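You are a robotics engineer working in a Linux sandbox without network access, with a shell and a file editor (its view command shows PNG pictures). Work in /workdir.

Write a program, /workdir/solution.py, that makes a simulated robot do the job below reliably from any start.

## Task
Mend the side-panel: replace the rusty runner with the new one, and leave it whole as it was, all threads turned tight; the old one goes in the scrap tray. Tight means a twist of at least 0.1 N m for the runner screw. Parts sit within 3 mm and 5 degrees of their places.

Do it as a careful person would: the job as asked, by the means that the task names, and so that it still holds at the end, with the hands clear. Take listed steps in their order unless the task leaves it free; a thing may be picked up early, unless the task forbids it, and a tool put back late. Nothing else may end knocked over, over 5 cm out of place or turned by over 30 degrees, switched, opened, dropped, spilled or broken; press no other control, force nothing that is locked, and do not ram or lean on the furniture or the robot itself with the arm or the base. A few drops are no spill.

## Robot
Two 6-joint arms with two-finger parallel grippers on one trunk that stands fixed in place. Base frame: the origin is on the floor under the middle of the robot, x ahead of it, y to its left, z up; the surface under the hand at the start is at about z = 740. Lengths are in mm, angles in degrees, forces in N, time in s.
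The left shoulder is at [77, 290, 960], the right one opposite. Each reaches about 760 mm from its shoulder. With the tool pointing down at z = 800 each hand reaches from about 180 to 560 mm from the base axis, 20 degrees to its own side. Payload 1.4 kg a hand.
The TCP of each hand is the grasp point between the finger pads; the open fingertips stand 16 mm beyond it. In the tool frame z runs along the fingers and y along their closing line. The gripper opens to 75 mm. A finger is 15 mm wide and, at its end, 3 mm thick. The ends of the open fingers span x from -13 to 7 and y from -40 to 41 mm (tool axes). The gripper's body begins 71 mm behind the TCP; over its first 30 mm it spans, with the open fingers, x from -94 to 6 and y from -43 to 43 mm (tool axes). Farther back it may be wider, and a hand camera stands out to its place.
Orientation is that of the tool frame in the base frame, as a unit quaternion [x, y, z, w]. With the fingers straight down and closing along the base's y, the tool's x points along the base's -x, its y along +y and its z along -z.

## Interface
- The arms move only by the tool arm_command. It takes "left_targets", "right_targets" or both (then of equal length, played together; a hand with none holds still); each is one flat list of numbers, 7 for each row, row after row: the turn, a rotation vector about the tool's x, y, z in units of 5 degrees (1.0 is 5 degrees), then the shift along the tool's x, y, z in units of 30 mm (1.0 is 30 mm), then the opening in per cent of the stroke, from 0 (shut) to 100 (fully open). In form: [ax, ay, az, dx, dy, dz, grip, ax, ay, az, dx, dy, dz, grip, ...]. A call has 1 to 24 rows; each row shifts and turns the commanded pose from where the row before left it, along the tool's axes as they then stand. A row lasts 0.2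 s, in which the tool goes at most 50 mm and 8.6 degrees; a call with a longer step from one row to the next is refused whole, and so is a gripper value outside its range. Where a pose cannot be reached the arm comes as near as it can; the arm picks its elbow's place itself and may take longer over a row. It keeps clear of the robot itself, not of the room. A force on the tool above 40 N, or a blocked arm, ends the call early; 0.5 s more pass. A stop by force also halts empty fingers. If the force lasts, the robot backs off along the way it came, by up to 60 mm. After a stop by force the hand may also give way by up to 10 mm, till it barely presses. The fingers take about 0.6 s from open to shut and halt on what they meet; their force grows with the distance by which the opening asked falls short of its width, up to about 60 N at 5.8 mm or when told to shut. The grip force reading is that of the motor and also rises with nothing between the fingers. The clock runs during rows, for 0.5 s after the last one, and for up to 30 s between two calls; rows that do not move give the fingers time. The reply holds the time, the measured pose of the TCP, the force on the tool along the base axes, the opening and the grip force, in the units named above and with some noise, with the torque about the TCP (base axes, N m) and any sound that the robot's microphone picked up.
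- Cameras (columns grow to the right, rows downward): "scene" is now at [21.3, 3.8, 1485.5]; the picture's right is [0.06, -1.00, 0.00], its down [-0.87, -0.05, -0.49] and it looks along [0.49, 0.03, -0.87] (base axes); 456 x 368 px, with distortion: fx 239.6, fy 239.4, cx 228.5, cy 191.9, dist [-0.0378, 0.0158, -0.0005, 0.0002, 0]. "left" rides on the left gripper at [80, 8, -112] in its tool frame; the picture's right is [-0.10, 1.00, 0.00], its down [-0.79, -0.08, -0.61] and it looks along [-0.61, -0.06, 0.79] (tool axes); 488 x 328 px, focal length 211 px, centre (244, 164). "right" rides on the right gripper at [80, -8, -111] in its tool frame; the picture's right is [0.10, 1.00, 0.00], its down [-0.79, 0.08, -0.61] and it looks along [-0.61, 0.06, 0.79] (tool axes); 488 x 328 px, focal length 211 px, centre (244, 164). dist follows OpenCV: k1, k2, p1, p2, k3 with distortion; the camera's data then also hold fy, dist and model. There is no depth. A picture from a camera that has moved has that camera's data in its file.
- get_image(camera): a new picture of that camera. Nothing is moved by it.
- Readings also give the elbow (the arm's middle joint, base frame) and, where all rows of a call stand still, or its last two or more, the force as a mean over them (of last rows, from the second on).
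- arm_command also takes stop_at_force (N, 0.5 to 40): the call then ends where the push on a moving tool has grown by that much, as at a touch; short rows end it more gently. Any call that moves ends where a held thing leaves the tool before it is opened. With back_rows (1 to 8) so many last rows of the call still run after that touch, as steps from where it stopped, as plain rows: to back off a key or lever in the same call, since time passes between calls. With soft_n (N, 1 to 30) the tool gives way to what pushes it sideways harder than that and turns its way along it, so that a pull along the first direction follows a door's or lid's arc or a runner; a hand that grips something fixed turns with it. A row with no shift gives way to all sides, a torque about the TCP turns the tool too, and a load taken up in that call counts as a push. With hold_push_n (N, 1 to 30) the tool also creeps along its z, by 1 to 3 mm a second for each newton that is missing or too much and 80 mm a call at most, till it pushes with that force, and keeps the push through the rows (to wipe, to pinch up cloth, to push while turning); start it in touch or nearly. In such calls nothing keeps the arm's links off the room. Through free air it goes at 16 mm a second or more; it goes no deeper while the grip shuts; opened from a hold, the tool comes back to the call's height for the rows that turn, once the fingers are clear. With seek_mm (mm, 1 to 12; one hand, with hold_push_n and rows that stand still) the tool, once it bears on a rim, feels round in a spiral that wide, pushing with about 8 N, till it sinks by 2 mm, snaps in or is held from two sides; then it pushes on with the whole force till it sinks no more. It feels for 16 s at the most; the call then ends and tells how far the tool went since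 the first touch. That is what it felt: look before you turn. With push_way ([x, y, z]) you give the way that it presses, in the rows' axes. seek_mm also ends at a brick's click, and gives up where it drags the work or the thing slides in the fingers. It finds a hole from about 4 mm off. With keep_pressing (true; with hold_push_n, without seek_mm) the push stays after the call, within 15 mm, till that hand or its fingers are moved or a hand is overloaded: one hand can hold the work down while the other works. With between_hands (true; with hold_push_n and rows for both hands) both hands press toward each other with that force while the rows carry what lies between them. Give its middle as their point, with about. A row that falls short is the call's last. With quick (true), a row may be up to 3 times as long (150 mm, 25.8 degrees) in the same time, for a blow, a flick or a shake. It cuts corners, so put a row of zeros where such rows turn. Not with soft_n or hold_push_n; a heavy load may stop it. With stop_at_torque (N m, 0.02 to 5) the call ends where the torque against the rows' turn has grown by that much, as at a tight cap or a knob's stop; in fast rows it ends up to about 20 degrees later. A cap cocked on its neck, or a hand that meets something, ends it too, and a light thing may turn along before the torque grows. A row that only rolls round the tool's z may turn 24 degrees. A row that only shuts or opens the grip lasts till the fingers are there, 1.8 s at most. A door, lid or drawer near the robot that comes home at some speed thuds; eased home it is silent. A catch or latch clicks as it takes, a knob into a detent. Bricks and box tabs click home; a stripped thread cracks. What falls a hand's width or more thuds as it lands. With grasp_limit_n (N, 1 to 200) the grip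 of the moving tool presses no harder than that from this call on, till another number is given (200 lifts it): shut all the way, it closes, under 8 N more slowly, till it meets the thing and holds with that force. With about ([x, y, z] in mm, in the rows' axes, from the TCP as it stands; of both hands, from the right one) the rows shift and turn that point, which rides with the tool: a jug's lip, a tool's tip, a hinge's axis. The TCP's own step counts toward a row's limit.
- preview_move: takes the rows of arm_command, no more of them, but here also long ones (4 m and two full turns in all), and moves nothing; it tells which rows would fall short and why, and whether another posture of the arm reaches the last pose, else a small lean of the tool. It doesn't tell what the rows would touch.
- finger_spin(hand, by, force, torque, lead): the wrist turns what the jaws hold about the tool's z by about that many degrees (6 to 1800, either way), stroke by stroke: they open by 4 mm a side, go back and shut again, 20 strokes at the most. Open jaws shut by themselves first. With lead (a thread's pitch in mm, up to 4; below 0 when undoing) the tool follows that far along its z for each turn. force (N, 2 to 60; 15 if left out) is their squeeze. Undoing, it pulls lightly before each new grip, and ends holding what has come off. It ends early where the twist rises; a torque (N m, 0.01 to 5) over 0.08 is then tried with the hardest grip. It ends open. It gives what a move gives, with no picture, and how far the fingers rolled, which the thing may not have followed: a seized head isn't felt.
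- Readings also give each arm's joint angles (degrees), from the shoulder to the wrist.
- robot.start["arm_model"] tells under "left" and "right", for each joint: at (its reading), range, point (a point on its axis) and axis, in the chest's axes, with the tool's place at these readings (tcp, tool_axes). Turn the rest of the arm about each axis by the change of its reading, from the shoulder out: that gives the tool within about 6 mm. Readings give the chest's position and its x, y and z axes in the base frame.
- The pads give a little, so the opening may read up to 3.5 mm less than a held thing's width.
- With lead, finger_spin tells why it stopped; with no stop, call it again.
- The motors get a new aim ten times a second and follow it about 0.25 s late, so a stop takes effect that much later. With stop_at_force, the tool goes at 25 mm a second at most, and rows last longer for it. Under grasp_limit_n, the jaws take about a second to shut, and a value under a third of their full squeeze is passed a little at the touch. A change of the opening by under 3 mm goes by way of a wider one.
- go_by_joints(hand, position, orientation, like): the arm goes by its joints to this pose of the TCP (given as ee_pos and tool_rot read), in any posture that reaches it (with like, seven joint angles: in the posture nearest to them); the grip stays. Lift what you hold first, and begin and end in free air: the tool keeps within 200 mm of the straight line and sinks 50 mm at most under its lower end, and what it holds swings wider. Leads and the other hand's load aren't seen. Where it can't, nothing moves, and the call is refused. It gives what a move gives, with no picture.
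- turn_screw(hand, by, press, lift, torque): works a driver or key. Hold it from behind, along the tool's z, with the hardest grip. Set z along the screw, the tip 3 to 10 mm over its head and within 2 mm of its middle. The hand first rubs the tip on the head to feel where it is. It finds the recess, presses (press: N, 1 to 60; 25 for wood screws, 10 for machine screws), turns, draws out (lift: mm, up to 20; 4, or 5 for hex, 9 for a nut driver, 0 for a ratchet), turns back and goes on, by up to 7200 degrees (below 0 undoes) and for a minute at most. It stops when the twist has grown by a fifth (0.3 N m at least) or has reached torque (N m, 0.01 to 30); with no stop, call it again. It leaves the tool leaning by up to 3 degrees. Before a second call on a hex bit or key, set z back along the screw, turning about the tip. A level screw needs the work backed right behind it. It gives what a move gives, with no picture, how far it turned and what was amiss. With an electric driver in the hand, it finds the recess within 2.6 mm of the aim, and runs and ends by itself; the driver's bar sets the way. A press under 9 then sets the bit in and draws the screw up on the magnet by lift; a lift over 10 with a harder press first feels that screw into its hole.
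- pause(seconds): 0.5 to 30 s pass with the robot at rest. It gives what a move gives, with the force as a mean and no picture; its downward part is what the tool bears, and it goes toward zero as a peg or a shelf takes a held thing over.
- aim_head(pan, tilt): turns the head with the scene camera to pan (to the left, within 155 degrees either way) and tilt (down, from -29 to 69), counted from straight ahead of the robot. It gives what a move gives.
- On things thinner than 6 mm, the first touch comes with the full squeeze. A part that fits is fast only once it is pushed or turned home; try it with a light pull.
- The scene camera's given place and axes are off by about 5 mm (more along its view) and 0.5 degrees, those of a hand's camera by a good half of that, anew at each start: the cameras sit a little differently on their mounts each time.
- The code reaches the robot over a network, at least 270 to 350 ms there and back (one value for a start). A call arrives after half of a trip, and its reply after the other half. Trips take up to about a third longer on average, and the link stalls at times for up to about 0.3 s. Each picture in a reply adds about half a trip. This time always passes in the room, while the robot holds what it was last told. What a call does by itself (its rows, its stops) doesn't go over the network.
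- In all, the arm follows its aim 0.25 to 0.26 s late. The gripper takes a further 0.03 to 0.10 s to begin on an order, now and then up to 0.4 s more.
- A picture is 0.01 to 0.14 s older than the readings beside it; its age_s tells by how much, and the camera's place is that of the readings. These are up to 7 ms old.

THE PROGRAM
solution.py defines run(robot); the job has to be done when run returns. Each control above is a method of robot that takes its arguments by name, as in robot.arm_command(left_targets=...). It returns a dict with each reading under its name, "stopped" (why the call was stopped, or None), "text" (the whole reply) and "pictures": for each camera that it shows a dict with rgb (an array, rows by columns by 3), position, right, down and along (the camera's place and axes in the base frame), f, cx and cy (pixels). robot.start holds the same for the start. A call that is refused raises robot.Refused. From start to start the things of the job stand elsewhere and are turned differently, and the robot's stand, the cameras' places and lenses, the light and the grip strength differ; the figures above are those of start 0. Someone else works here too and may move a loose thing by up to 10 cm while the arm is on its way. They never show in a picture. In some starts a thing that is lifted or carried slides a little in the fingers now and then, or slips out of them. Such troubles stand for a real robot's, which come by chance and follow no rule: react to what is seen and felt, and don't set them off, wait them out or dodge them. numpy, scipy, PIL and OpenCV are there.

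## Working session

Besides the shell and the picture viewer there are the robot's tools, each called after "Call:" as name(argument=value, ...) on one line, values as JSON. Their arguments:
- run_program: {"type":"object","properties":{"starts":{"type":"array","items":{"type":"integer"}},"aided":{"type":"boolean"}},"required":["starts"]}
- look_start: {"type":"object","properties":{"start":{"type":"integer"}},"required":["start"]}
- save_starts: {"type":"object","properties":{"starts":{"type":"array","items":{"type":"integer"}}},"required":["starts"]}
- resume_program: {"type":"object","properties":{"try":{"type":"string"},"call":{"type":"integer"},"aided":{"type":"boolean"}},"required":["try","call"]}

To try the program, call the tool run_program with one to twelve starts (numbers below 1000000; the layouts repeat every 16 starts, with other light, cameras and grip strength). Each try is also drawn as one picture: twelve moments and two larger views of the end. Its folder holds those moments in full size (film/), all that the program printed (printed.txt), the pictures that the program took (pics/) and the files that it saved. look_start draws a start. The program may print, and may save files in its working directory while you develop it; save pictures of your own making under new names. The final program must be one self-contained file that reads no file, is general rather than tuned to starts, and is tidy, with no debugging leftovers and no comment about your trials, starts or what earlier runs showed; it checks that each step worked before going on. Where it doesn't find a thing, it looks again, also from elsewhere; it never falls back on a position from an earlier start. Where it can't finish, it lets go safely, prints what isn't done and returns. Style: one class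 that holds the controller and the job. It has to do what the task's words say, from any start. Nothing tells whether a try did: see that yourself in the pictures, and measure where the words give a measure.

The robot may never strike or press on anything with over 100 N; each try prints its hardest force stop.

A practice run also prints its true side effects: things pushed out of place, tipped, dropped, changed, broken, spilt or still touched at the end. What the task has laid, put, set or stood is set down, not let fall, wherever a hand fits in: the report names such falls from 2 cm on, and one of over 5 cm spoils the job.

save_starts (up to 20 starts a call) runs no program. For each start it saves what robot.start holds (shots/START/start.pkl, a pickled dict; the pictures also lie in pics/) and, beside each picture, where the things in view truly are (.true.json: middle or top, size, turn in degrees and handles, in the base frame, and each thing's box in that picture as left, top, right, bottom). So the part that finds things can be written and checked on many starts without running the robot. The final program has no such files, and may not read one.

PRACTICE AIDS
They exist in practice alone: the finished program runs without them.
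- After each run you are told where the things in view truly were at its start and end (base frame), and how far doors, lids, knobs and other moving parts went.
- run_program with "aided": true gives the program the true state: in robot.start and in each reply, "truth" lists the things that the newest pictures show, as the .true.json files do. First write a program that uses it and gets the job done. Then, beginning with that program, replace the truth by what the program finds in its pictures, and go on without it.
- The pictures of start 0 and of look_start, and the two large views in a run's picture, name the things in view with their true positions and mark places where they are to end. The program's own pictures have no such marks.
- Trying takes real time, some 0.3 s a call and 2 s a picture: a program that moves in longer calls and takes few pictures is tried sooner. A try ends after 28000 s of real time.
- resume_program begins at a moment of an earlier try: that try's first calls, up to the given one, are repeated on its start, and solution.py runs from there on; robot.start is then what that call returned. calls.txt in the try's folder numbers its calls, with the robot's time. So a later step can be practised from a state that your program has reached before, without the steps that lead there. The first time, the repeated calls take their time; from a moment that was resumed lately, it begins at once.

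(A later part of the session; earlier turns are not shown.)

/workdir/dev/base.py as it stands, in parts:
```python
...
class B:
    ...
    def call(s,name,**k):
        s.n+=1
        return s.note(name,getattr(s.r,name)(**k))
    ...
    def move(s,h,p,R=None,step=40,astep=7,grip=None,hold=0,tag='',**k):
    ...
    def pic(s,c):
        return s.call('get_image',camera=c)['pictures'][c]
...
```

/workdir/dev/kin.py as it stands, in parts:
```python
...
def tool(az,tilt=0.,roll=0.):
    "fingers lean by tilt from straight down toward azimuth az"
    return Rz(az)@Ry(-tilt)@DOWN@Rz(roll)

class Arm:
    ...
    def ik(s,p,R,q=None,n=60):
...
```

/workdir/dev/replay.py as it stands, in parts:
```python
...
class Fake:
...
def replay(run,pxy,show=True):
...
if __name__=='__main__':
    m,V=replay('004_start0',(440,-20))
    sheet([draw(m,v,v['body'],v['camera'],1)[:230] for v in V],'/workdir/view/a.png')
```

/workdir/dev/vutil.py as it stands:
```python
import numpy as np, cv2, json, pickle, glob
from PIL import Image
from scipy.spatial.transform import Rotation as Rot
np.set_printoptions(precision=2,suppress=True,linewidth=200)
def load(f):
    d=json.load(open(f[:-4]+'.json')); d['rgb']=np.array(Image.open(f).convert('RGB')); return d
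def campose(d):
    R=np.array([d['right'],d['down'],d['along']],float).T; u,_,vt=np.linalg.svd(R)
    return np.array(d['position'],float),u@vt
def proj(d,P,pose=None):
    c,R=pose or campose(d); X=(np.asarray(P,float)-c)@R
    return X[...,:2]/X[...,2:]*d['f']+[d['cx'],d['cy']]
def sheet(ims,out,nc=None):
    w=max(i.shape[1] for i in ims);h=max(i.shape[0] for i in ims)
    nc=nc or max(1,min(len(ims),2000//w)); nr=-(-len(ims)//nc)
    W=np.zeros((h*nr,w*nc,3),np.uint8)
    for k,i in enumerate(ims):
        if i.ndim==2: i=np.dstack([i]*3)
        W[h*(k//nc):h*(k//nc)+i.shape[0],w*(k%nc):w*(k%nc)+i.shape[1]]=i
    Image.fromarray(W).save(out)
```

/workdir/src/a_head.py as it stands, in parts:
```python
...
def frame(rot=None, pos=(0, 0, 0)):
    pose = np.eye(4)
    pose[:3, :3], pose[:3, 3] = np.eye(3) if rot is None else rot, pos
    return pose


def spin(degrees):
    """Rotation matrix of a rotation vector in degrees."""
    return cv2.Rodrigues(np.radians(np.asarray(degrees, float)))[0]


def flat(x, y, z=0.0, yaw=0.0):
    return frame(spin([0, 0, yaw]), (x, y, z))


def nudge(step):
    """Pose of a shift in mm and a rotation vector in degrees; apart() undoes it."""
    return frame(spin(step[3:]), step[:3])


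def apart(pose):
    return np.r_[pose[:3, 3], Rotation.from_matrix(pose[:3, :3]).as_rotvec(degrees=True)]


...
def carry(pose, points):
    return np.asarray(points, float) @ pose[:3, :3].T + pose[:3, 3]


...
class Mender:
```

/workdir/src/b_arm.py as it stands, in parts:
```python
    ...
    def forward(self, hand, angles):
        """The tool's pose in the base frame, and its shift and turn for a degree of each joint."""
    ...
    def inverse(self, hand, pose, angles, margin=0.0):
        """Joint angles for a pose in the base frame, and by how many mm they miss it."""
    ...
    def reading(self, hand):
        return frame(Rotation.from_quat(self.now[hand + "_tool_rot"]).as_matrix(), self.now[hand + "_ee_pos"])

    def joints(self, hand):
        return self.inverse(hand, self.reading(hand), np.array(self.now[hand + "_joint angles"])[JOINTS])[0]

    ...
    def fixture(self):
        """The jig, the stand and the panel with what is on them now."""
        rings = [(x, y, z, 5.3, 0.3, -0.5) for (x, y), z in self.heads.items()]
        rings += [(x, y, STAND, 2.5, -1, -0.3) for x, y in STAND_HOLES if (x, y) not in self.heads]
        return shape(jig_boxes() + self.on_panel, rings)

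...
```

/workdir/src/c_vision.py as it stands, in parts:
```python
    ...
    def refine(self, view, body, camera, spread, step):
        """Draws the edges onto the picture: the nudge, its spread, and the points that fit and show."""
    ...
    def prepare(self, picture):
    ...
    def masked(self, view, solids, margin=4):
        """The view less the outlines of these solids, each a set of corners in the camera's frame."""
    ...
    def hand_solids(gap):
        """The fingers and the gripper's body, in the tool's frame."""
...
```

View /workdir/view/a.png

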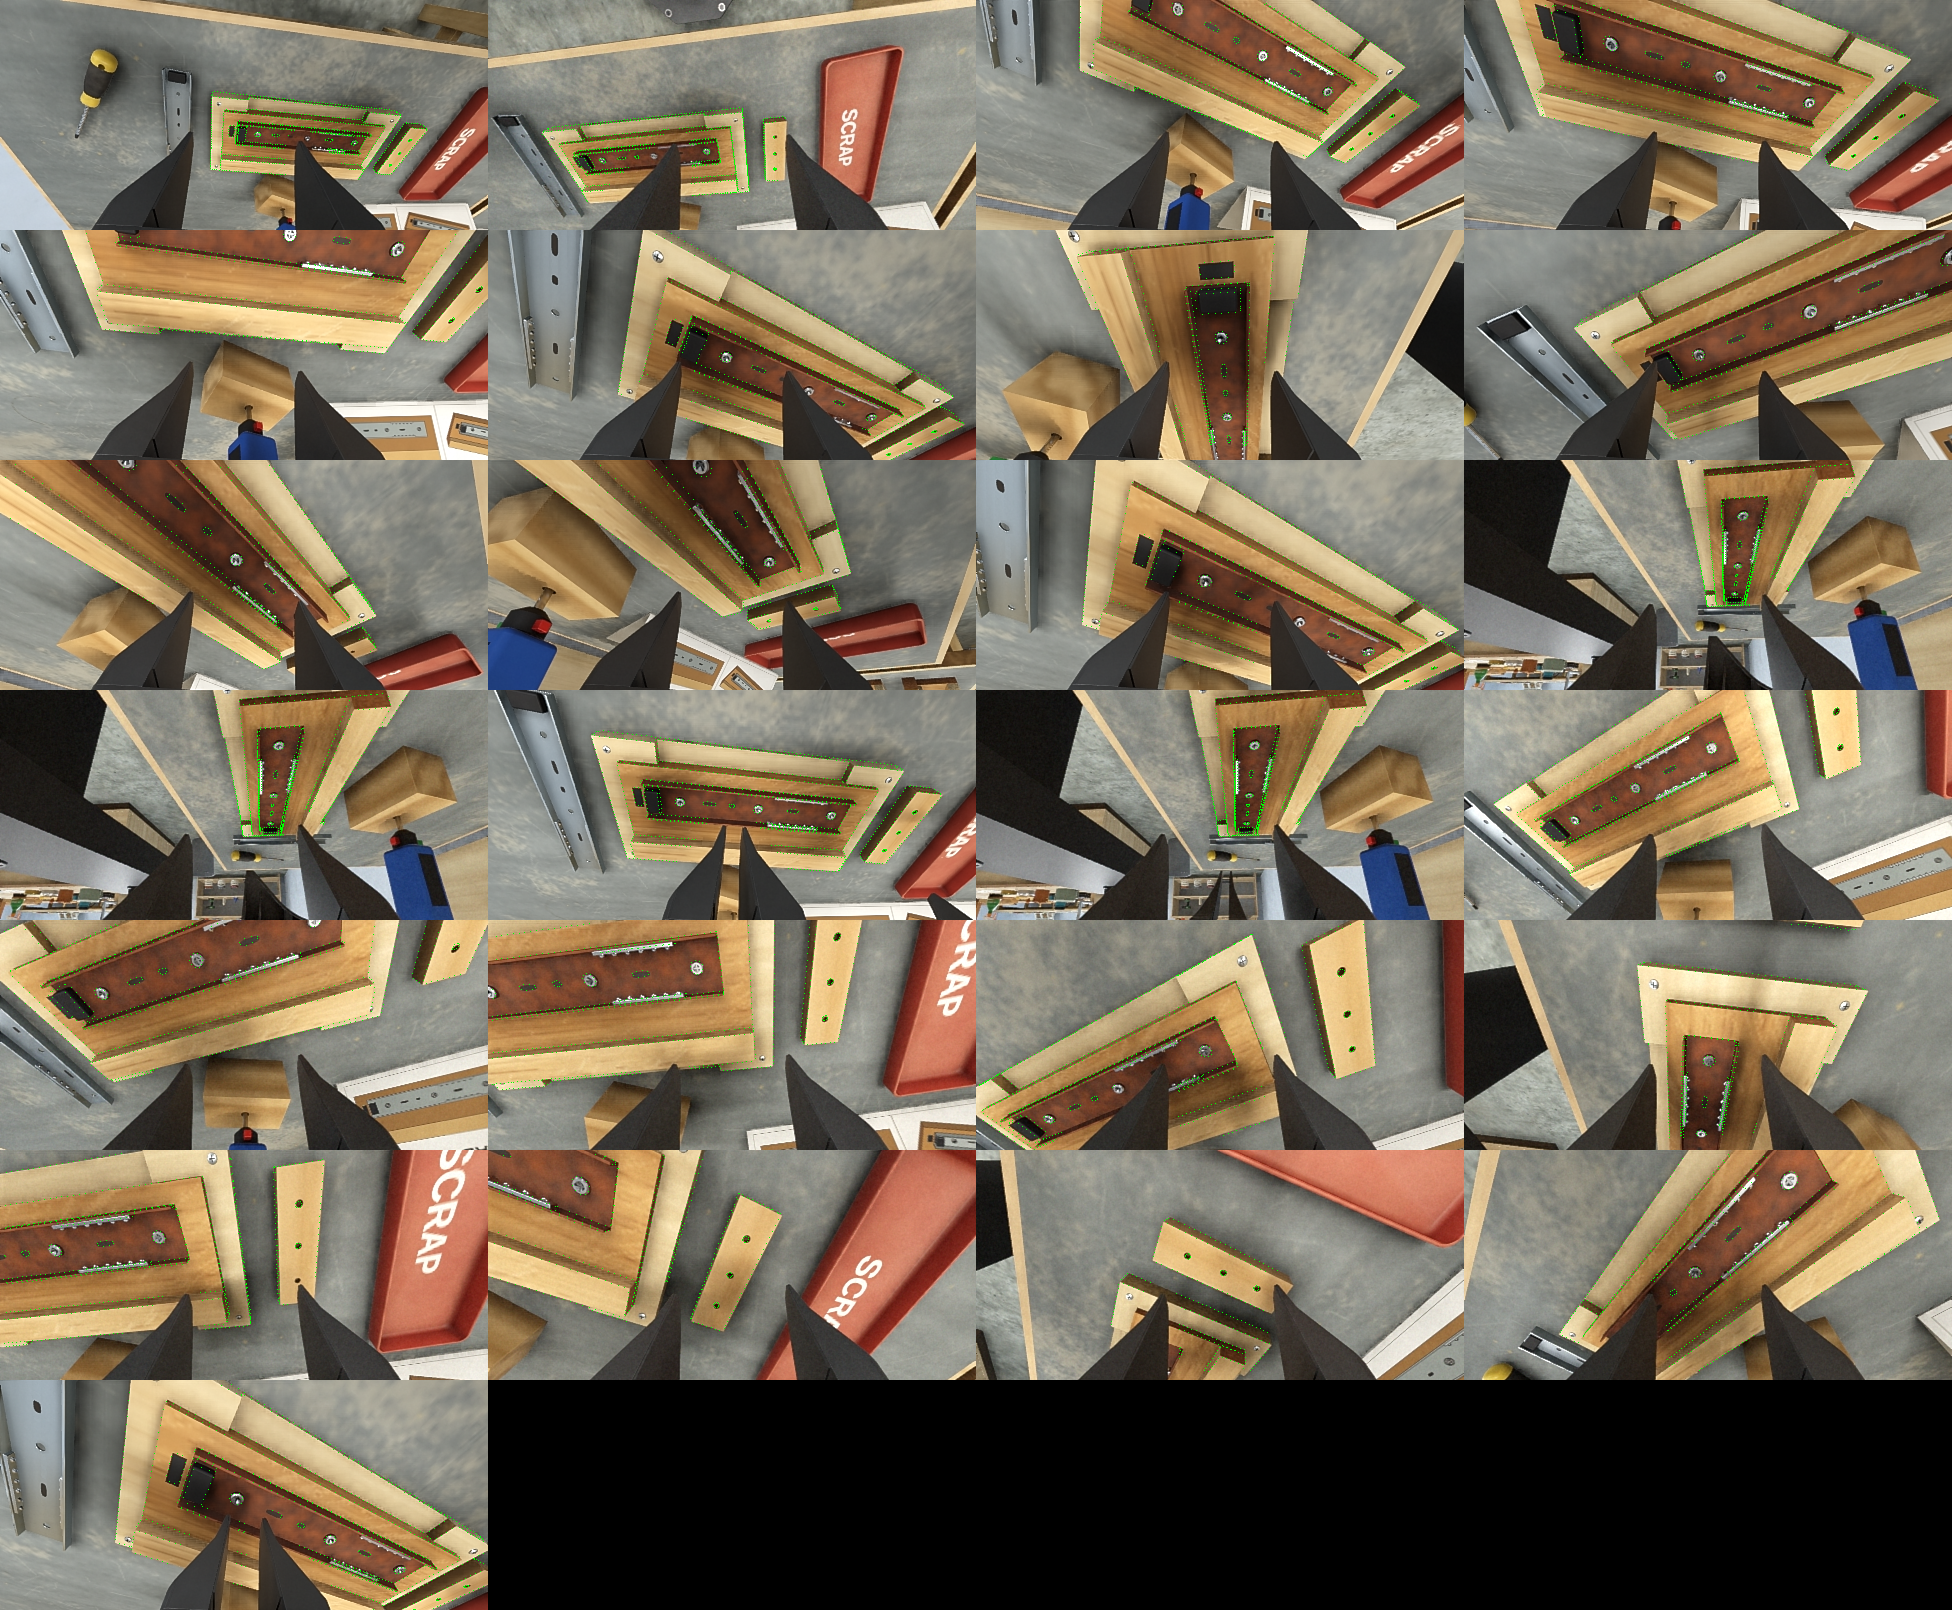

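```bash
cd /workdir; cat > dev/an7.py <<'EOF'
from replay import *
m,V=replay('004_start0',(440,-20),False)
for i,v in enumerate(V):
    h=v['hand']; cam=v['camera']
    st,sp,g,n=m.fit(v,v['body'],cam,np.diag([3,3,3,1,1,1.])**2); cam=nudge(st)@cam
    T=flat(440,-20,740)@cam@inv(m.mount[h]); Tr=m.forward(h,v['q'])[0]
    q,e=m.inverse(h,T,v['q'],-20)
    print(i,h[0],v['q'].round(1),'d',(T-Tr)[:3,3].round(1),apart(T@inv(Tr))[3:].round(1),'dq',(q-v['q']).round(2),round(g),n)
EOF
cd dev; python3 an7.py
```

```text
0 r [26.8  8.5 93.2 79.4 89.7 26.6] d [-5.3 12.8  4.8] [ 1.4 -5.2  0.7] dq [ 3.38 -4.38  3.03 -3.87  1.34  2.68] 731 1062
1 l [29.4 12.4 92.6 74.1 89.4 28.9] d [ 0.5  6.7 -3.6] [ 0.5  3.9 -0.3] dq [-1.7   2.93 -2.08  2.92 -1.37 -2.07] 664 1018
2 r [30.9 57.5 37.8 85.7 89.9 11.5] d [ 9.  18.2 15.5] [ 3.8 -8.3  0.8] dq [  1.7   -8.05  10.29 -11.24   1.18   0.88] 563 929
3 r [35.4 50.3 56.4 65.4 93.7 25. ] d [-14.7   5.7  -5.8] [ 0.5 -3.   0.9] dq [ 2.11 -5.58 11.18 -8.23  1.55  1.  ] 555 980
4 r [27.9 67.1 27.6 85.7 90.3 27.5] d [12.8 19.6 20.1] [ 3.6 -9.1  1. ] dq [  1.72 -10.36  14.54 -13.89   1.32   0.63] 362 619
5 r [27.9 45.3 76.1 57.7 90.3  8. ] d [-23.4  -2.4   3.3] [ 1.8 -5.9  0.7] dq [  1.75 -10.64  16.77 -12.13   1.29   0.94] 534 832
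6 r [ 33.1  42.6  81.7  56.1  90.1 -46.3] d [-2.1  8.   3.6] [ 2.9 -4.5  1. ] dq [ 1.13 -4.78  6.89 -7.43  0.06  0.16] 208 479
7 r [23.9 41.9 83.1 55.6 89.9 53.3] d [-6.4  8.8  4.3] [ 1.4 -5.2  1.3] dq [ 1.86 -5.49  7.82 -7.6   0.9   0.5 ] 429 723
8 r [39.1 52.6 60.9 60.9 90.  -0.5] d [-6.6  8.   3. ] [ 2.5 -4.5  0.9] dq [ 1.62 -5.98  9.94 -9.    1.06  0.63] 394 686
9 r [42.2 47.9 67.6 45.4 87.7 -6.7] d [-7.2  8.4  6. ] [ 1.9 -4.4  0.6] dq [ 1.87 -4.68  7.72 -7.52  1.96  0.56] 358 619
10 r [28.1 47.  77.7 54.7 89.7  7.7] d [-5.8  9.2  2.8] [ 1.4 -5.   1.1] dq [ 1.96 -5.18  7.9  -7.72  1.25  0.78] 493 796
11 l [ 18.9  12.3 108.6  45.5  57.8 -66.7] d [ 1.5  5.9 -6.5] [ 0.2  3.9 -0.6] dq [-1.53  3.89 -3.7   4.8  -1.4  -2.22] 447 815
12 l [ 18.9  12.3 108.5  45.5  57.9 -66.7] d [ 1.2  6.  -6.6] [ 0.2  3.8 -0.6] dq [-1.52  3.73 -3.47  4.61 -1.38 -2.21] 449 819
13 r [33.3 39.4 70.9 70.4 89.8 33.3] d [-6.2 11.9  1.4] [ 1.7 -4.8  0.8] dq [ 2.34 -4.77  6.79 -6.92  1.38  1.52] 690 1092
14 l [ 18.9  12.3 108.4  45.6  57.9 -66.6] d [ 1.4  6.2 -6.5] [ 0.2  3.9 -0.6] dq [-1.59  3.83 -3.61  4.75 -1.44 -2.27] 431 822
15 l [31.  56.7 38.4 81.8 89.9 11. ] d [  1.5  12.2 -11.5] [ 0.9  5.7 -0.6] dq [ -1.94  11.61 -18.94  12.73  -2.09  -2.49] 482 900
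16 l [36.6 53.2 49.6 64.  96.2 25.8] d [  1.3  13.3 -10.4] [ 1.1  4.5 -1.2] dq [-1.88  4.39 -5.91  5.54 -2.27 -2.75] 390 742
17 l [23.9 56.9 46.8 75.5 90.5 24. ] d [ 0.3  9.1 -6.4] [-0.1  3.8 -0.5] dq [-1.49  4.92 -7.15  5.72 -1.61 -1.97] 360 715
18 l [29.9 48.3 71.4 60.8 90.6 10.7] d [ 0.2 10.8 -6.2] [ 0.6  4.7 -0.4] dq [-1.76  4.18 -5.16  5.42 -1.69 -2.28] 540 912
19 l [ 35.2  45.3  77.3  58.1  90.3 -43.9] d [ 1.2 12.8 -6.6] [ 1.2  4.2 -0.4] dq [-1.92  3.27 -3.76  4.68 -1.29 -2.38] 249 478
20 l [19.4 46.7 70.5 62.2 90.2 18.6] d [ 0.6  5.3 -4.4] [-0.6  4.7 -0.8] dq [-1.32  4.93 -6.94  6.26 -2.04 -2.14] 422 770
21 l [10.8 41.3 84.2 55.5 90.1 40.2] d [-1.6  3.6 -6.1] [-1.9  4.3 -0.9] dq [-1.33  4.09 -4.64  4.5  -2.47 -2.38] 219 418
22 l [ 18.7  41.2  84.3  55.5  90.2 -40.5] d [-0.7  6.4 -6.6] [-0.3  4.  -0.3] dq [-1.34  3.48 -4.    4.21 -1.46 -1.68] 157 261
23 l [40.9 57.1 52.7 64.5 90.1  0.5] d [ 2.2 12.3 -5.5] [ 1.5  4.1 -0.6] dq [-1.68  4.43 -6.69  6.41 -1.61 -2.17] 347 611
24 r [27.8 46.6 78.  54.6 90.3  7.8] d [-4.8  7.5  2.9] [ 1.3 -5.   0.8] dq [ 1.7  -5.24  7.98 -7.79  1.32  0.81] 546 906
```

```bash
cd /workdir; cat > dev/e7.py <<'EOF'
def job(b):
    rng=np.random.default_rng(1)
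    pc=np.array(b.truth['oak side-panel']['centre'])
    b.move('left',[300,330,930],tool(0,20)); b.move('right',[300,-330,930],tool(0,20)); b.pic('scene')
    for h,s in(('right',-1),('left',1)):
        a=b.arm[h]; n=0; b.move(h,[pc[0]-50,pc[1]+s*100,900],tool(-s*20,20),grip=25); b.pic(h)
        while n<26:
            p=np.array([pc[0]-25+rng.uniform(-25,15),pc[1]+(rng.uniform(-90,130) if s<0 else rng.uniform(-30,225)),rng.uniform(825,850)])
            az=np.degrees(np.arctan2(p[1]-s*300,p[0]-60))+rng.uniform(-70,70); R=tool(az,rng.uniform(8,30))
            q,e=a.ik(p,R,b.q(h))
            if e>1 or np.degrees(q[2])<25 or np.degrees(q[3])>84 or abs(np.degrees(q[5]))>105: continue
            n+=1; b.move(h,p,R); b.pic(h)
            if n%3==0: b.call('pause',seconds=3); b.pic(h)
        b.move(h,[pc[0]-50,pc[1]+s*100,900],tool(-s*20,20)); b.move(h,[300,s*330,930],tool(0,20))
EOF
cat dev/kin.py dev/base.py dev/base2.py dev/e7.py > solution.py; python3 - <<'EOF'
import json,glob
for i in range(16):
    t={x['name']:x for x in json.load(open(glob.glob(f'/workdir/shots/{i}/pics/*scene.true.json')[0]))['things'] if 'centre' in x}
    f=lambda n:(t[n]['centre'][:2],t[n]['yaw']) if n in t else None
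    print(i,f('oak side-panel'),'run',f('runner'),'tray',f('scrap tray'),'blk',f('tool block'),'drv',f('cross screwdriver'))
EOF
```

```text
0 ([440.0, -20.0], -90.0) run ([450.0, -258.0], 176.0) tray ([433.0, 336.0], 6.0) blk ([590.0, -21.0], -111.0) drv ([394.0, -402.0], -34.0)
1 ([440.0, -20.0], -90.0) run ([475.0, -277.0], -4.0) tray ([429.0, 306.0], -7.0) blk ([575.0, -147.0], -84.0) drv ([424.0, -392.0], 5.0)
2 ([490.0, -20.0], -90.0) run ([608.0, -246.0], -180.0) tray ([473.0, 354.0], 6.0) blk ([670.0, -24.0], -70.0) drv ([573.0, -349.0], 16.0)
3 ([440.0, -20.0], -90.0) run ([425.0, -237.0], 0.0) tray ([441.0, 330.0], -7.0) blk ([624.0, -115.0], -76.0) drv ([458.0, -381.0], -2.0)
4 ([440.0, 30.0], -90.0) run ([479.0, -202.0], -17.0) tray ([413.0, 412.0], 26.0) blk ([606.0, -6.0], -75.0) drv ([511.0, -323.0], -6.0)
5 ([490.0, -70.0], -90.0) run ([465.0, -309.0], 7.0) tray ([512.0, 288.0], 13.0) blk ([648.0, -185.0], -110.0) drv ([411.0, -433.0], 6.0)
6 ([490.0, -70.0], -90.0) run ([462.0, -306.0], 7.0) tray ([520.0, 283.0], -22.0) blk ([657.0, -118.0], -76.0) drv ([609.0, -418.0], -2.0)
7 ([440.0, 80.0], -90.0) run ([494.0, -149.0], -5.0) tray ([439.0, 456.0], 8.0) blk ([586.0, -6.0], -108.0) drv ([372.0, -262.0], 2.0)
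8 ([440.0, 30.0], -90.0) run ([303.0, -37.0], 87.0) tray ([451.0, 409.0], 19.0) blk ([664.0, -32.0], -128.0) drv ([525.0, -336.0], -17.0)
9 ([440.0, -20.0], -90.0) run ([467.0, -252.0], -159.0) tray ([406.0, 292.0], 4.0) blk ([591.0, -62.0], -55.0) drv ([484.0, -363.0], 6.0)
10 ([540.0, 80.0], -90.0) run ([537.0, -171.0], -4.0) tray ([519.0, 415.0], 23.0) blk ([665.0, -66.0], -100.0) drv ([531.0, -293.0], 7.0)
11 ([490.0, -70.0], -90.0) run ([461.0, -302.0], -12.0) tray ([546.0, 249.0], -20.0) blk None drv ([549.0, -443.0], 2.0)
12 ([440.0, -20.0], -90.0) run ([472.0, -238.0], 3.0) tray ([431.0, 336.0], -15.0) blk ([593.0, -98.0], -121.0) drv None
13 ([540.0, -70.0], -90.0) run ([611.0, -330.0], -4.0) tray ([522.0, 280.0], 7.0) blk None drv None
14 ([490.0, -70.0], -90.0) run ([611.0, -316.0], 169.0) tray ([510.0, 277.0], 1.0) blk ([661.0, -63.0], -71.0) drv ([513.0, -445.0], 0.0)
15 ([440.0, -120.0], -90.0) run ([451.0, -337.0], -10.0) tray ([424.0, 207.0], -4.0) blk ([638.0, -101.0], -58.0) drv ([393.0, -464.0], 9.0)
```

Call:
run_program(starts=[0,1,2], aided=true)

```text
start 0: the program ran to its end; ended at 247 s after 147 calls; force stops 0; side effects: none; picture: runs/009_start0/film.png
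truly, at the start (base frame, mm): runner middle [450.0, -258.0, 746.0], turned 176.0 degrees; runner screw middle [415.0, 85.0, 765.0], turned -90.0 degrees; runner screw middle [415.0, -10.0, 765.0], turned -90.0 degrees; runner screw middle [415.0, -105.0, 765.0], turned -90.0 degrees; rusty runner middle [415.0, -20.0, 773.0], turned -90.0 degrees; scrap tray top [433.0, 336.0, 744.0], turned 6.0 degrees; oak side-panel middle [440.0, -20.0, 766.0], turned -90.0 degrees; scrap tray middle [433.0, 336.0, 754.0], turned 6.0 degrees; electric cross screwdriver middle [591.0, -21.0, 899.0], turned -111.0 degrees; cross screwdriver middle [394.0, -402.0, 755.0], turned -34.0 degrees; tool block middle [590.0, -21.0, 775.0], turned -111.0 degrees
truly, at the end (base frame, mm): runner middle [450.0, -258.0, 746.0], turned 176.0 degrees; runner screw middle [415.0, 85.0, 765.0], turned -90.0 degrees; runner screw middle [415.0, -10.0, 765.0], turned -90.0 degrees; runner screw middle [415.0, -105.0, 765.0], turned -90.0 degrees; rusty runner middle [415.0, -20.0, 773.0], turned -90.0 degrees; scrap tray top [433.0, 336.0, 744.0], turned 6.0 degrees; cross screwdriver middle [394.0, -402.0, 755.0], turned -34.0 degrees; scrap tray middle [433.0, 336.0, 754.0], turned 6.0 degrees; oak side-panel middle [440.0, -20.0, 766.0], turned -90.0 degrees; leaflet middle [722.0, 334.0, 873.0], turned -84.0 degrees; electric cross screwdriver middle [591.0, -21.0, 899.0], turned -111.0 degrees; way bar (green end pushed in: it drives in; red: o middle [595.0, -23.0, 848.0], slid to -5.0 (shut -5.0, open 5.0)
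truly, parts that move: way bar (green end pushed in: it drives in; red: o slides from -5 (shut) to 5 (open) mm: -5 at the start, -5 to -5 on the way, -5 at the end; electric cross screwdriver shaft turns from 0 (shut) to 360 (open) degrees: -0 at the start, -0 to -0 on the way, -0 at the end
] T [0.02, 0.01, 0.02] gap 18.8 0.0 None
#104 t=174.8  left p [400.5 202.4 829.4] err [-1.6 -2.4 -2.2] [-0.3  0.6  0.6] F [2.9, -0.7, 0.0] T [-0.01, 0.07, 0.03] gap 18.8 0.0 None
#106 t=177.0  left p [423.3 113.  837.3] err [1.1 2.3 3.2] [-0.2 -1.1  0.9] F [-1.4, 1.4, -0.8] T [-0.02, 0.0, 0.06] gap 18.8 0.1 None
#110 t=185.6  left p [409.9  47.5 840.4] err [2.  2.7 3.5] [-0.3 -0.5  1.1] F [-2.0, 2.2, -0.2] T [0.01, -0.04, 0.01] gap 18.8 0.0 None
#112 t=189.1  left p [412.4  50.5 840. ] err [-0.1  1.6 -4.8] [0.5 0.8 0.1] F [2.7, -0.5, 0.0] T [0.03, 0.04, -0.04] gap 18.8 0.1 None
#114 t=191.4  left p [418.2 101.4 834.9] err [-1.1 -2.1  2.7] [-0.4 -0.4 -0.3] F [-2.7, 1.9, 0.6] T [-0.03, 0.01, 0.0] gap 18.8 0.0 None
#118 t=197.8  left p [392.8 193.3 835.8] err [-0.2 -2.2 -2.7] [-0.5  0.6  0.1] F [1.0, -0.1, -0.9] T [0.02, 0.05, 0.03] gap 18.8 0.0 None
#120 t=200.4  left p [416.7 -39.3 835. ] err [2.2 2.1 5.3] [-0.5 -0.8  0.9] F [-1.5, 2.3, 0.8] T [0.0, -0.04, -0.01] gap 18.8 0.2 None
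#122 t=203.1  left p [399.1 191.5 825.5] err [ 2.8 -1.3 -3.4] [ 0.1 -0.1  0.2] F [1.9, -0.5, -0.7] T [-0.03, -0.01, 0.03] gap 18.8 0.1 None
#126 t=211.6  left p [421.4  23.1 832.5] err [2.7 2.6 4.1] [-0.5 -0.7  0.8] F [0.4, 0.5, 0.1] T [0.0, -0.01, 0.0] gap 18.8 0.0 None
#128 t=217.0  left p [395.3  87.2 830.1] err [-2.4  0.3 -6.2] [ 0.1  1.  -0.3] F [0.4, 1.0, -1.1] T [-0.04, 0.03, 0.01] gap 18.8 0.1 None
#130 t=219.0  left p [421.8 121.9 849.3] err [-0.1  0.6  3.2] [-0.1 -0.6  0.6] F [-2.6, 1.8, -0.7] T [0.03, -0.03, 0.01] gap 18.8 0.0 None
#134 t=226.6  left p [399.7  42.4 834.9] err [5.  0.5 7.6] [-0.5 -0.7  1.1] F [0.3, -0.3, 0.7] T [0.01, 0.06, 0.04] gap 18.8 0.1 None
#136 t=228.5  left p [400.2  24.4 823.1] err [-0.4  0.9 -4.3] [ 0.3  0.8 -0.3] F [2.1, -2.0, 0.7] T [0.05, 0.02, -0.03] gap 18.8 0.1 None
#138 t=230.6  left p [416.9 -39.4 839.6] err [2.6 1.9 3.9] [-0.6 -0.9  1.1] F [-2.5, 2.9, -0.2] T [-0.01, -0.03, 0.04] gap 18.8 0.1 None
#142 t=238.3  left p [407.7 -42.8 820.2] err [ 2.3  2.1 -6.8] [0.5 0.5 0.9] F [0.4, -0.5, -0.1] T [0.03, -0.04, 0.05] gap 18.8 0.1 None
#144 t=241.1  left p [409.6 176.9 829.3] err [ 1.1  1.3 -3.6] [0.3 0.1 0.4] F [1.6, -0.2, -1.3] T [-0.03, -0.03, -0.02] gap 18.8 0.1 None
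#146 t=244.5  left p [390.7  82.2 902.6] err [0.7 2.2 2.6] [-0.7 -0.6 -0.1] F [-1.2, 1.6, 0.8] T [-0.03, -0.02, -0.06] gap 18.8 0.0 None
#147 t=246.8  left p [303.7 331.  930.3] err [3.7 1.  0.3] [ 0.4 -0.3  0.3] F [1.3, -0.2, -0.3] T [0.04, -0.03, 0.05] gap 18.8 0.0 None

start 1: the program ran to its end; ended at 242 s after 147 calls; force stops 0; side effects: none; picture: runs/009_start1/film.png
truly, at the start (base frame, mm): runner middle [475.0, -277.0, 746.0], turned -4.0 degrees; runner screw middle [415.0, 85.0, 765.0], turned -90.0 degrees; runner screw middle [415.0, -10.0, 765.0], turned -90.0 degrees; runner screw middle [415.0, -105.0, 765.0], turned -90.0 degrees; rusty runner middle [415.0, -20.0, 773.0], turned -90.0 degrees; scrap tray top [429.0, 306.0, 744.0], turned -7.0 degrees; electric cross screwdriver middle [576.0, -147.0, 899.0], turned -84.0 degrees; way bar (green end pushed in: it drives in; red: o middle [581.0, -146.0, 848.0], slid to -5.0 (shut -5.0, open 5.0); oak side-panel middle [440.0, -20.0, 766.0], turned -90.0 degrees; electric cross screwdriver shaft middle [576.0, -147.0, 795.0], turned to -0.0 degrees (shut 0.0, open 360.0); scrap tray middle [429.0, 306.0, 754.0], turned -7.0 degrees; cross screwdriver middle [424.0, -392.0, 755.0], turned 5.0 degrees; tool block middle [575.0, -147.0, 775.0], turned -84.0 degrees
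truly, at the end (base frame, mm): runner middle [475.0, -277.0, 746.0], turned -4.0 degrees; runner screw middle [415.0, 85.0, 765.0], turned -90.0 degrees; runner screw middle [415.0, -10.0, 765.0], turned -90.0 degrees; runner screw middle [415.0, -105.0, 765.0], turned -90.0 degrees; rusty runner middle [415.0, -20.0, 773.0], turned -90.0 degrees; scrap tray top [429.0, 306.0, 744.0], turned -7.0 degrees; cross screwdriver middle [424.0, -392.0, 755.0], turned 5.0 degrees; scrap tray middle [429.0, 306.0, 754.0], turned -7.0 degrees; electric cross screwdriver middle [576.0, -147.0, 899.0], turned -84.0 degrees; way bar (green end pushed in: it drives in; red: o middle [581.0, -146.0, 848.0], slid to -5.0 (shut -5.0, open 5.0); electric cross screwdriver shaft middle [576.0, -147.0, 795.0], turned to -0.0 degrees (shut 0.0, open 360.0); tool block middle [575.0, -147.0, 775.0], turned -84.0 degrees; oak side-panel middle [440.0, -20.0, 766.0], turned -90.0 degrees
truly, parts that move: way bar (green end pushed in: it drives in; red: o slides from -5 (shut) to 5 (open) mm: -5 at the start, -5 to -5 on the way, -5 at the end; electric cross screwdriver shaft turns from 0 (shut) to 360 (open) degrees: -0 at the start, -0 to -0 on the way, -0 at the end
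] T [0.03, 0.0, 0.04] gap 18.4 0.1 None
#104 t=171.5  left p [399.9 203.3 829. ] err [-2.2 -1.5 -2.6] [-0.3  0.8  0.3] F [1.8, -0.8, -1.6] T [0.01, 0.04, -0.03] gap 18.4 0.0 None
#106 t=173.6  left p [422.8 113.7 836.6] err [0.6 3.  2.5] [-0.1 -0.5  0.8] F [-3.9, 1.2, -0.3] T [0.0, -0.03, 0.02] gap 18.4 0.0 None
#110 t=182.0  left p [409.7  47.1 841.1] err [1.8 2.3 4.2] [-0.  -0.4  1. ] F [-1.8, 0.3, -0.4] T [0.01, 0.0, 0.02] gap 18.4 0.0 None
#112 t=185.3  left p [412.6  50.5 841.2] err [ 0.1  1.6 -3.6] [0.2 1.  0. ] F [1.8, -0.9, 0.3] T [-0.01, 0.03, -0.02] gap 18.4 0.0 None
#114 t=187.8  left p [418.  101.9 835.6] err [-1.3 -1.6  3.4] [-0.6 -0.7 -0.5] F [-1.9, 0.9, -0.2] T [-0.04, -0.04, -0.01] gap 18.4 0.0 None
#118 t=194.0  left p [392.4 191.9 835.5] err [-0.6 -3.6 -3. ] [-0.1  0.8 -0.1] F [0.9, -0.6, -0.6] T [0.01, 0.04, 0.03] gap 18.4 0.1 None
#120 t=196.5  left p [416.9 -38.9 835.5] err [2.4 2.5 5.8] [-0.6 -0.6  0.7] F [-2.8, 2.8, -0.2] T [-0.03, -0.06, 0.02] gap 18.4 0.1 None
#122 t=199.0  left p [396.9 192.2 825.1] err [ 0.6 -0.6 -3.8] [ 0.3 -0.1  0.3] F [0.4, -0.4, -0.3] T [0.02, -0.04, 0.03] gap 18.4 0.0 None
#126 t=207.2  left p [421.8  22.8 830.4] err [3.1 2.3 2. ] [-0.2 -0.7  1. ] F [-2.4, 3.2, 0.2] T [-0.03, -0.06, 0.02] gap 18.4 0.1 None
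#128 t=212.5  left p [395.1  86.8 830.6] err [-2.6 -0.1 -5.7] [ 0.  1. -0.] F [-0.8, 0.6, -1.2] T [-0.03, 0.01, -0.05] gap 18.4 0.0 None
#130 t=214.4  left p [421.2 121.5 847.2] err [-0.7  0.2  1.1] [-0.3 -0.5  0.2] F [-1.3, 0.6, -0.3] T [-0.02, -0.04, 0.01] gap 18.4 0.0 None
#134 t=221.8  left p [398.9  43.9 834.1] err [4.2 2.  6.8] [-0.2 -0.8  1.1] F [-2.3, 1.5, 0.3] T [-0.01, -0.01, -0.02] gap 18.4 0.0 None
#136 t=223.8  left p [401.2  25.3 822.2] err [ 0.6  1.8 -5.2] [0.4 0.8 0. ] F [-0.5, 0.5, -0.8] T [-0.05, 0.01, 0.0] gap 18.4 0.0 None
#138 t=225.8  left p [417.5 -39.5 840.2] err [3.2 1.8 4.5] [-0.2 -0.7  0.8] F [-0.5, 1.3, -0.3] T [0.03, -0.04, 0.0] gap 18.4 0.0 None
#142 t=233.3  left p [407.4 -41.5 821.5] err [ 2.   3.4 -5.5] [0.7 0.1 0.9] F [3.2, -2.3, -0.1] T [0.0, 0.05, 0.01] gap 18.4 0.1 None
#144 t=235.9  left p [413.5 174.9 830.9] err [ 5.  -0.7 -2. ] [ 0.4 -0.2  0.2] F [1.4, 0.0, -0.2] T [0.01, -0.01, 0.0] gap 18.4 0.1 None
#146 t=239.4  left p [390.1  81.2 901.6] err [0.1 1.2 1.6] [-0.7 -0.6 -0.1] F [-2.1, 2.0, -0.3] T [-0.03, -0.02, 0.02] gap 18.4 0.1 None
#147 t=241.7  left p [303.7 330.2 934.1] err [3.7 0.2 4.1] [ 0.2 -0.7  0.3] F [1.8, -0.6, 1.1] T [0.04, 0.0, 0.02] gap 18.4 0.2 None

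start 2: the program ran to its end; ended at 257 s after 147 calls; force stops 0; side effects: none; picture: runs/009_start2/film.png
truly, at the start (base frame, mm): runner middle [608.0, -246.0, 746.0], turned -180.0 degrees; rusty runner middle [465.0, -20.0, 773.0], turned -90.0 degrees; scrap tray top [473.0, 354.0, 744.0], turned 6.0 degrees; oak side-panel middle [490.0, -20.0, 766.0], turned -90.0 degrees; scrap tray middle [473.0, 354.0, 754.0], turned 6.0 degrees; electric cross screwdriver middle [671.0, -23.0, 899.0], turned -70.0 degrees; cross screwdriver middle [573.0, -349.0, 755.0], turned 16.0 degrees; tool block middle [670.0, -24.0, 775.0], turned -70.0 degrees
truly, at the end (base frame, mm): runner middle [608.0, -246.0, 746.0], turned -180.0 degrees; runner screw middle [465.0, 85.0, 765.0], turned -90.0 degrees; runner screw middle [465.0, -10.0, 765.0], turned -90.0 degrees; runner screw middle [465.0, -105.0, 765.0], turned -90.0 degrees; rusty runner middle [465.0, -20.0, 773.0], turned -90.0 degrees; scrap tray top [473.0, 354.0, 744.0], turned 6.0 degrees; scrap tray middle [473.0, 354.0, 754.0], turned 6.0 degrees; cross screwdriver middle [573.0, -349.0, 755.0], turned 16.0 degrees; oak side-panel middle [490.0, -20.0, 766.0], turned -90.0 degrees
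truly, parts that move: electric cross screwdriver shaft turns from 0 (shut) to 360 (open) degrees: -0 at the start, -0 to -0 on the way, -0 at the end; way bar (green end pushed in: it drives in; red: o slides from -5 (shut) to 5 (open) mm: -5 at the start, -5 to -5 on the way, -5 at the end
, -0.04] gap 18.6 0.1 None
#104 t=179.2  left p [442.  193.  834.9] err [-1.  -2.5 -3.6] [-0.1  1.  -0.1] F [1.4, -1.4, -0.3] T [0.01, -0.01, 0.02] gap 18.6 0.1 None
#106 t=181.9  left p [467.3 -39.6 834. ] err [2.8 1.8 4.3] [-0.4 -0.8  0.7] F [-3.8, 3.0, 0.0] T [0.02, -0.02, 0.04] gap 18.6 0.1 None
#110 t=188.9  left p [447.6 192.2 824. ] err [ 1.3 -0.6 -4.9] [0.4 0.4 0.2] F [2.1, -2.1, -0.3] T [0.03, 0.01, 0.04] gap 18.6 0.0 None
#112 t=192.8  left p [471.   22.6 832.7] err [2.3 2.1 4.3] [ 0.1 -0.9  0.9] F [-2.7, 1.5, -0.3] T [-0.01, -0.02, 0.04] gap 18.6 0.0 None
#114 t=198.2  left p [443.2  86.  828. ] err [-4.5 -0.9 -8.3] [ 0.2  1.2 -0.7] F [-0.9, 1.0, -0.4] T [-0.02, -0.02, -0.05] gap 18.6 0.1 None
#118 t=204.6  left p [471.2 120.6 849.3] err [-0.7 -0.7  3.2] [ 0.2 -0.9  0.4] F [-3.7, 1.2, -0.4] T [0.01, -0.02, -0.02] gap 18.6 0.1 None
#120 t=207.9  left p [447.9  42.9 833.8] err [3.2 1.  6.5] [-0.2 -0.8  0.8] F [-0.8, 1.7, 0.1] T [0.0, -0.03, 0.02] gap 18.6 0.0 None
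#122 t=209.8  left p [448.7  26.9 818.3] err [-1.9  3.4 -9.1] [ 0.8  1.6 -0. ] F [1.1, -0.6, -0.5] T [0.02, 0.02, -0.05] gap 18.6 0.1 None
#126 t=218.0  left p [459.2 -43.4 831.6] err [3.8 1.5 4.6] [ 0.  -0.8  0.8] F [-4.0, 3.0, 0.8] T [-0.01, -0.04, -0.02] gap 18.6 0.0 None
#128 t=220.6  left p [461.  175.4 828.1] err [ 2.5 -0.2 -4.8] [0.7 0.1 0.3] F [0.5, -0.7, 0.3] T [0.04, -0.03, 0.04] gap 18.6 0.0 None
#130 t=224.5  left p [444.5 -26.2 854.1] err [2.  0.1 5. ] [-0.7 -0.3 -0.2] F [1.3, -0.7, 0.3] T [-0.03, 0.03, -0.02] gap 18.6 0.0 None
#134 t=231.2  left p [442.9  46.1 826.8] err [-2.4 -2.5 -6.7] [ 0.1  1.3 -0.8] F [0.1, 0.2, -0.8] T [-0.03, 0.0, -0.01] gap 18.6 0.1 None
#136 t=235.2  left p [444.2 185.5 834.5] err [ 0.9 -0.8 -6.1] [0.5 0.4 0.2] F [0.7, 0.1, -0.7] T [0.02, 0.0, 0.04] gap 18.6 0.2 None
#138 t=238.9  left p [469.  152.7 840.6] err [-3.3  2.1 -7.3] [ 0.1  1.2 -0.5] F [-2.0, -0.5, -0.2] T [0.01, 0.0, -0.04] gap 18.6 0.1 None
#142 t=245.8  left p [447.2 -45.8 831.3] err [ 0.7 -1.9  4.7] [-0.8 -0.2 -0.4] F [-3.5, 2.5, -0.5] T [0.0, 0.02, -0.06] gap 18.6 0.1 None
#144 t=250.8  left p [478.3  38.3 847.2] err [ 0.4 -0.8  3.3] [ 0.1 -0.8  0.3] F [-3.5, 2.1, -1.3] T [-0.02, -0.03, 0.01] gap 18.6 0.1 None
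#146 t=254.6  left p [438.5  78.3 894.4] err [-1.5 -1.7 -5.6] [ 0.4  1.1 -0.5] F [1.6, -0.5, -0.3] T [0.0, 0.04, -0.03] gap 18.6 0.1 None
#147 t=257.2  left p [303.8 329.1 930.4] err [ 3.8 -0.9  0.4] [ 0.3 -0.4  0.2] F [1.6, 0.1, -0.3] T [0.02, -0.01, -0.02] gap 18.6 0.0 None
```

```bash
cd /workdir/dev; cat > an8.py <<'EOF'
from replay import *
def measure(run,pxy):
    log=pickle.load(open(f'/workdir/runs/{run}/log.pkl','rb')); m=Mender(Fake(log[0][1])); out=[]; last={}; J=flat(*pxy,740); prev=None
    for name,r in log:
        m.now.update(r)
        for h,d in (r.get('pictures') or {}).items():
            if h=='scene': continue
            v=m.prepare(d); rd=m.reading(h); mt=inv(rd)@v['given']; m.mount.setdefault(h,mt); mt=m.mount[h]
            v=m.masked(v,[carry(inv(mt),s) for s in m.hand_solids(m.gap(h))]); body=m.fixture()
            T0=inv(J)@rd; e=last.get(h,np.zeros(6)); T=frame(spin(e[3:])@T0[:3,:3],T0[:3,3]+e[:3])
            A=np.eye(6); A[:3,3:]=np.radians(np.cross(T[:3,3],np.eye(3)).T); best=None
            for sp,sr in((3,1),(8,4),(12,3)):
                o=m.fit(v,body,T@mt,A@np.diag([sp]*3+[sr]*3)**2@A.T)
                if best is None or o[2]>best[2]: best=o
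                if best[2]>.52*best[3] and h in last: break
            cam=nudge(best[0])@T@mt
            o=m.refine(v,body,cam,np.diag([20,20,20,5,5,5.])**2,np.zeros(6)); cam=nudge(o[0])@cam; Tt=cam@inv(mt)
            e=np.r_[(Tt-T0)[:3,3],apart(Tt@inv(T0))[3:]]
            if o[2]>.45*o[3]: last[h]=e
            out.append(dict(h=h,q=m.joints(h),read=rd,cam=J@cam,mt=mt,e=e,good=o[2],n=o[3],cov=o[1],prev=prev,t=m.now['time_s'],J=J,rgb=d['rgb'],gap=m.gap(h)))
        prev=name
    return m,out
if __name__=='__main__':
    run=sys.argv[1]; m,o=measure(run,(float(sys.argv[2]),float(sys.argv[3]))); pickle.dump((m.chain,o),open(f'/workdir/view/m_{run}.pkl','wb'))
EOF
(python3 an8.py 009_start0 440 -20 & python3 an8.py 009_start1 440 -20; wait; python3 an8.py 009_start2 490 -20); python3 - <<'EOF'
import pickle,numpy as np
np.set_printoptions(precision=1,suppress=True,linewidth=200)
c,o=pickle.load(open('/workdir/view/m_009_start0.pkl','rb'))
for x in o:
    if x['h']=='right': print(x['prev'] and x['prev'][0],x['q'].round().astype(int),x['e'],int(x['good']),x['n'])
EOF
```

```text
None [27  8 93 79 90 27] [-5.3 12.8  4.8  1.4 -5.2  0.7] 731 1062
a [ 29  16 105  40  93   8] [-6.4  9.1 10.4  1.2 -5.1  0.8] 679 1138
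a [47 67 33 72 90 -6] [ 3.2 23.8 17.9  5.  -6.4  0.6] 285 488
a [ 41  49  70  51  81 -39] [-17.8  21.7  -8.5   0.9  -2.3   1.4] 160 339
a [32 35 92 42 99 40] [-8.5 11.8  6.   1.8 -4.9  1. ] 502 925
p [32 35 92 42 99 40] [-8.5 11.6  6.1  1.8 -4.9  1. ] 502 922
a [ 30  36  90  44  63 -70] [-3.1  6.2  7.8  1.7 -6.   0.9] 311 580
a [ 45  39  87  34 112  48] [-12.1  12.6   7.2   2.2  -4.6   0.4] 369 842
a [ 30  30 101  34  77 -38] [-3.4  7.6  9.3  1.4 -5.2  0.8] 274 463
p [ 30  30 101  33  77 -38] [-3.2  7.4  9.2  1.5 -5.1  1. ] 275 462
a [29 37 86 47 91  5] [-5.5  8.1  6.4  1.3 -5.1  0.9] 626 1018
a [ 49  47  71  40 104  32] [-14.   14.    6.    2.   -4.3   0.6] 313 617
a [ 44  39  85  40 110  49] [-14.3  14.5   5.2   2.   -4.4   0.7] 412 885
p [ 44  39  85  40 110  49] [-13.7  15.1   6.    2.1  -4.5   0.7] 414 886
a [ 46  60  47  63  83 -40] [-5.5  9.4  3.6  2.6 -4.3  0.7] 201 391
a [ 47  54  56  59  76 -52] [-5.9 12.3  3.7  2.3 -4.5  0.9] 204 386
a [ 26  22 112  23  76 -31] [-3.7  5.4 12.3  1.  -5.   0.8] 478 768
p [ 26  22 113  23  76 -31] [-3.7  5.5 12.4  1.  -5.   0.8] 477 771
a [ 30  26 107  26  69 -43] [-2.   3.1 11.   1.7 -5.2  0.5] 323 516
a [42 33 92 34 93 10] [-8.7 10.2  8.7  2.  -4.3  0.6] 462 785
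a [ 42  38  84  39  70 -45] [-4.5  9.4  8.3  2.1 -4.9  0.5] 252 439
p [ 42  38  84  39  70 -45] [-4.6  9.5  8.1  2.1 -4.8  0.6] 248 438
a [ 38  30  99  31 107  40] [-11.3  13.1   8.5   1.8  -5.1   0.7] 389 836
a [48 52 61 51 95 18] [-9.8 12.2  3.6  2.2 -4.2  0.5] 303 563
a [ 32  39  86  51 102  68] [-8.3 13.1  6.9  2.4 -4.2  1.1] 374 670
p [ 32  39  86  51 102  68] [-8.6 13.8  6.6  2.4 -4.1  1.2] 374 671
a [ 33  26 107  25  98  17] [-7.4  9.1 10.7  1.3 -4.8  0.5] 518 979
a [ 37  32  95  28  82 -18] [-5.7  6.4 11.1  1.6 -4.7  0.5] 410 684
a [ 42  46  72  56  78 -68] [-3.5 10.7  5.4  2.4 -5.   0.8] 255 521
p [ 42  46  72  56  78 -68] [-3.5 10.9  5.3  2.3 -4.9  0.8] 253 520
a [ 29  27 107  28  76 -37] [-4.   5.6  9.2  1.4 -5.3  0.9] 298 493
a [ 38  34  93  35  82 -23] [-5.   7.4  9.6  2.4 -4.3  1. ] 341 551
a [47 53 57 52 95 18] [-10.2  11.9   4.3   2.   -3.9   0.8] 314 571
p [47 53 57 52 95 18] [-9.8 11.4  4.2  2.1 -3.8  0.8] 313 571
a [32 33 97 38 97 29] [-7.9 10.3  6.6  1.7 -5.   1. ] 521 977
a [ 40  36  86  37  74 -38] [-3.8  7.7  8.8  2.2 -4.9  0.3] 264 469
```

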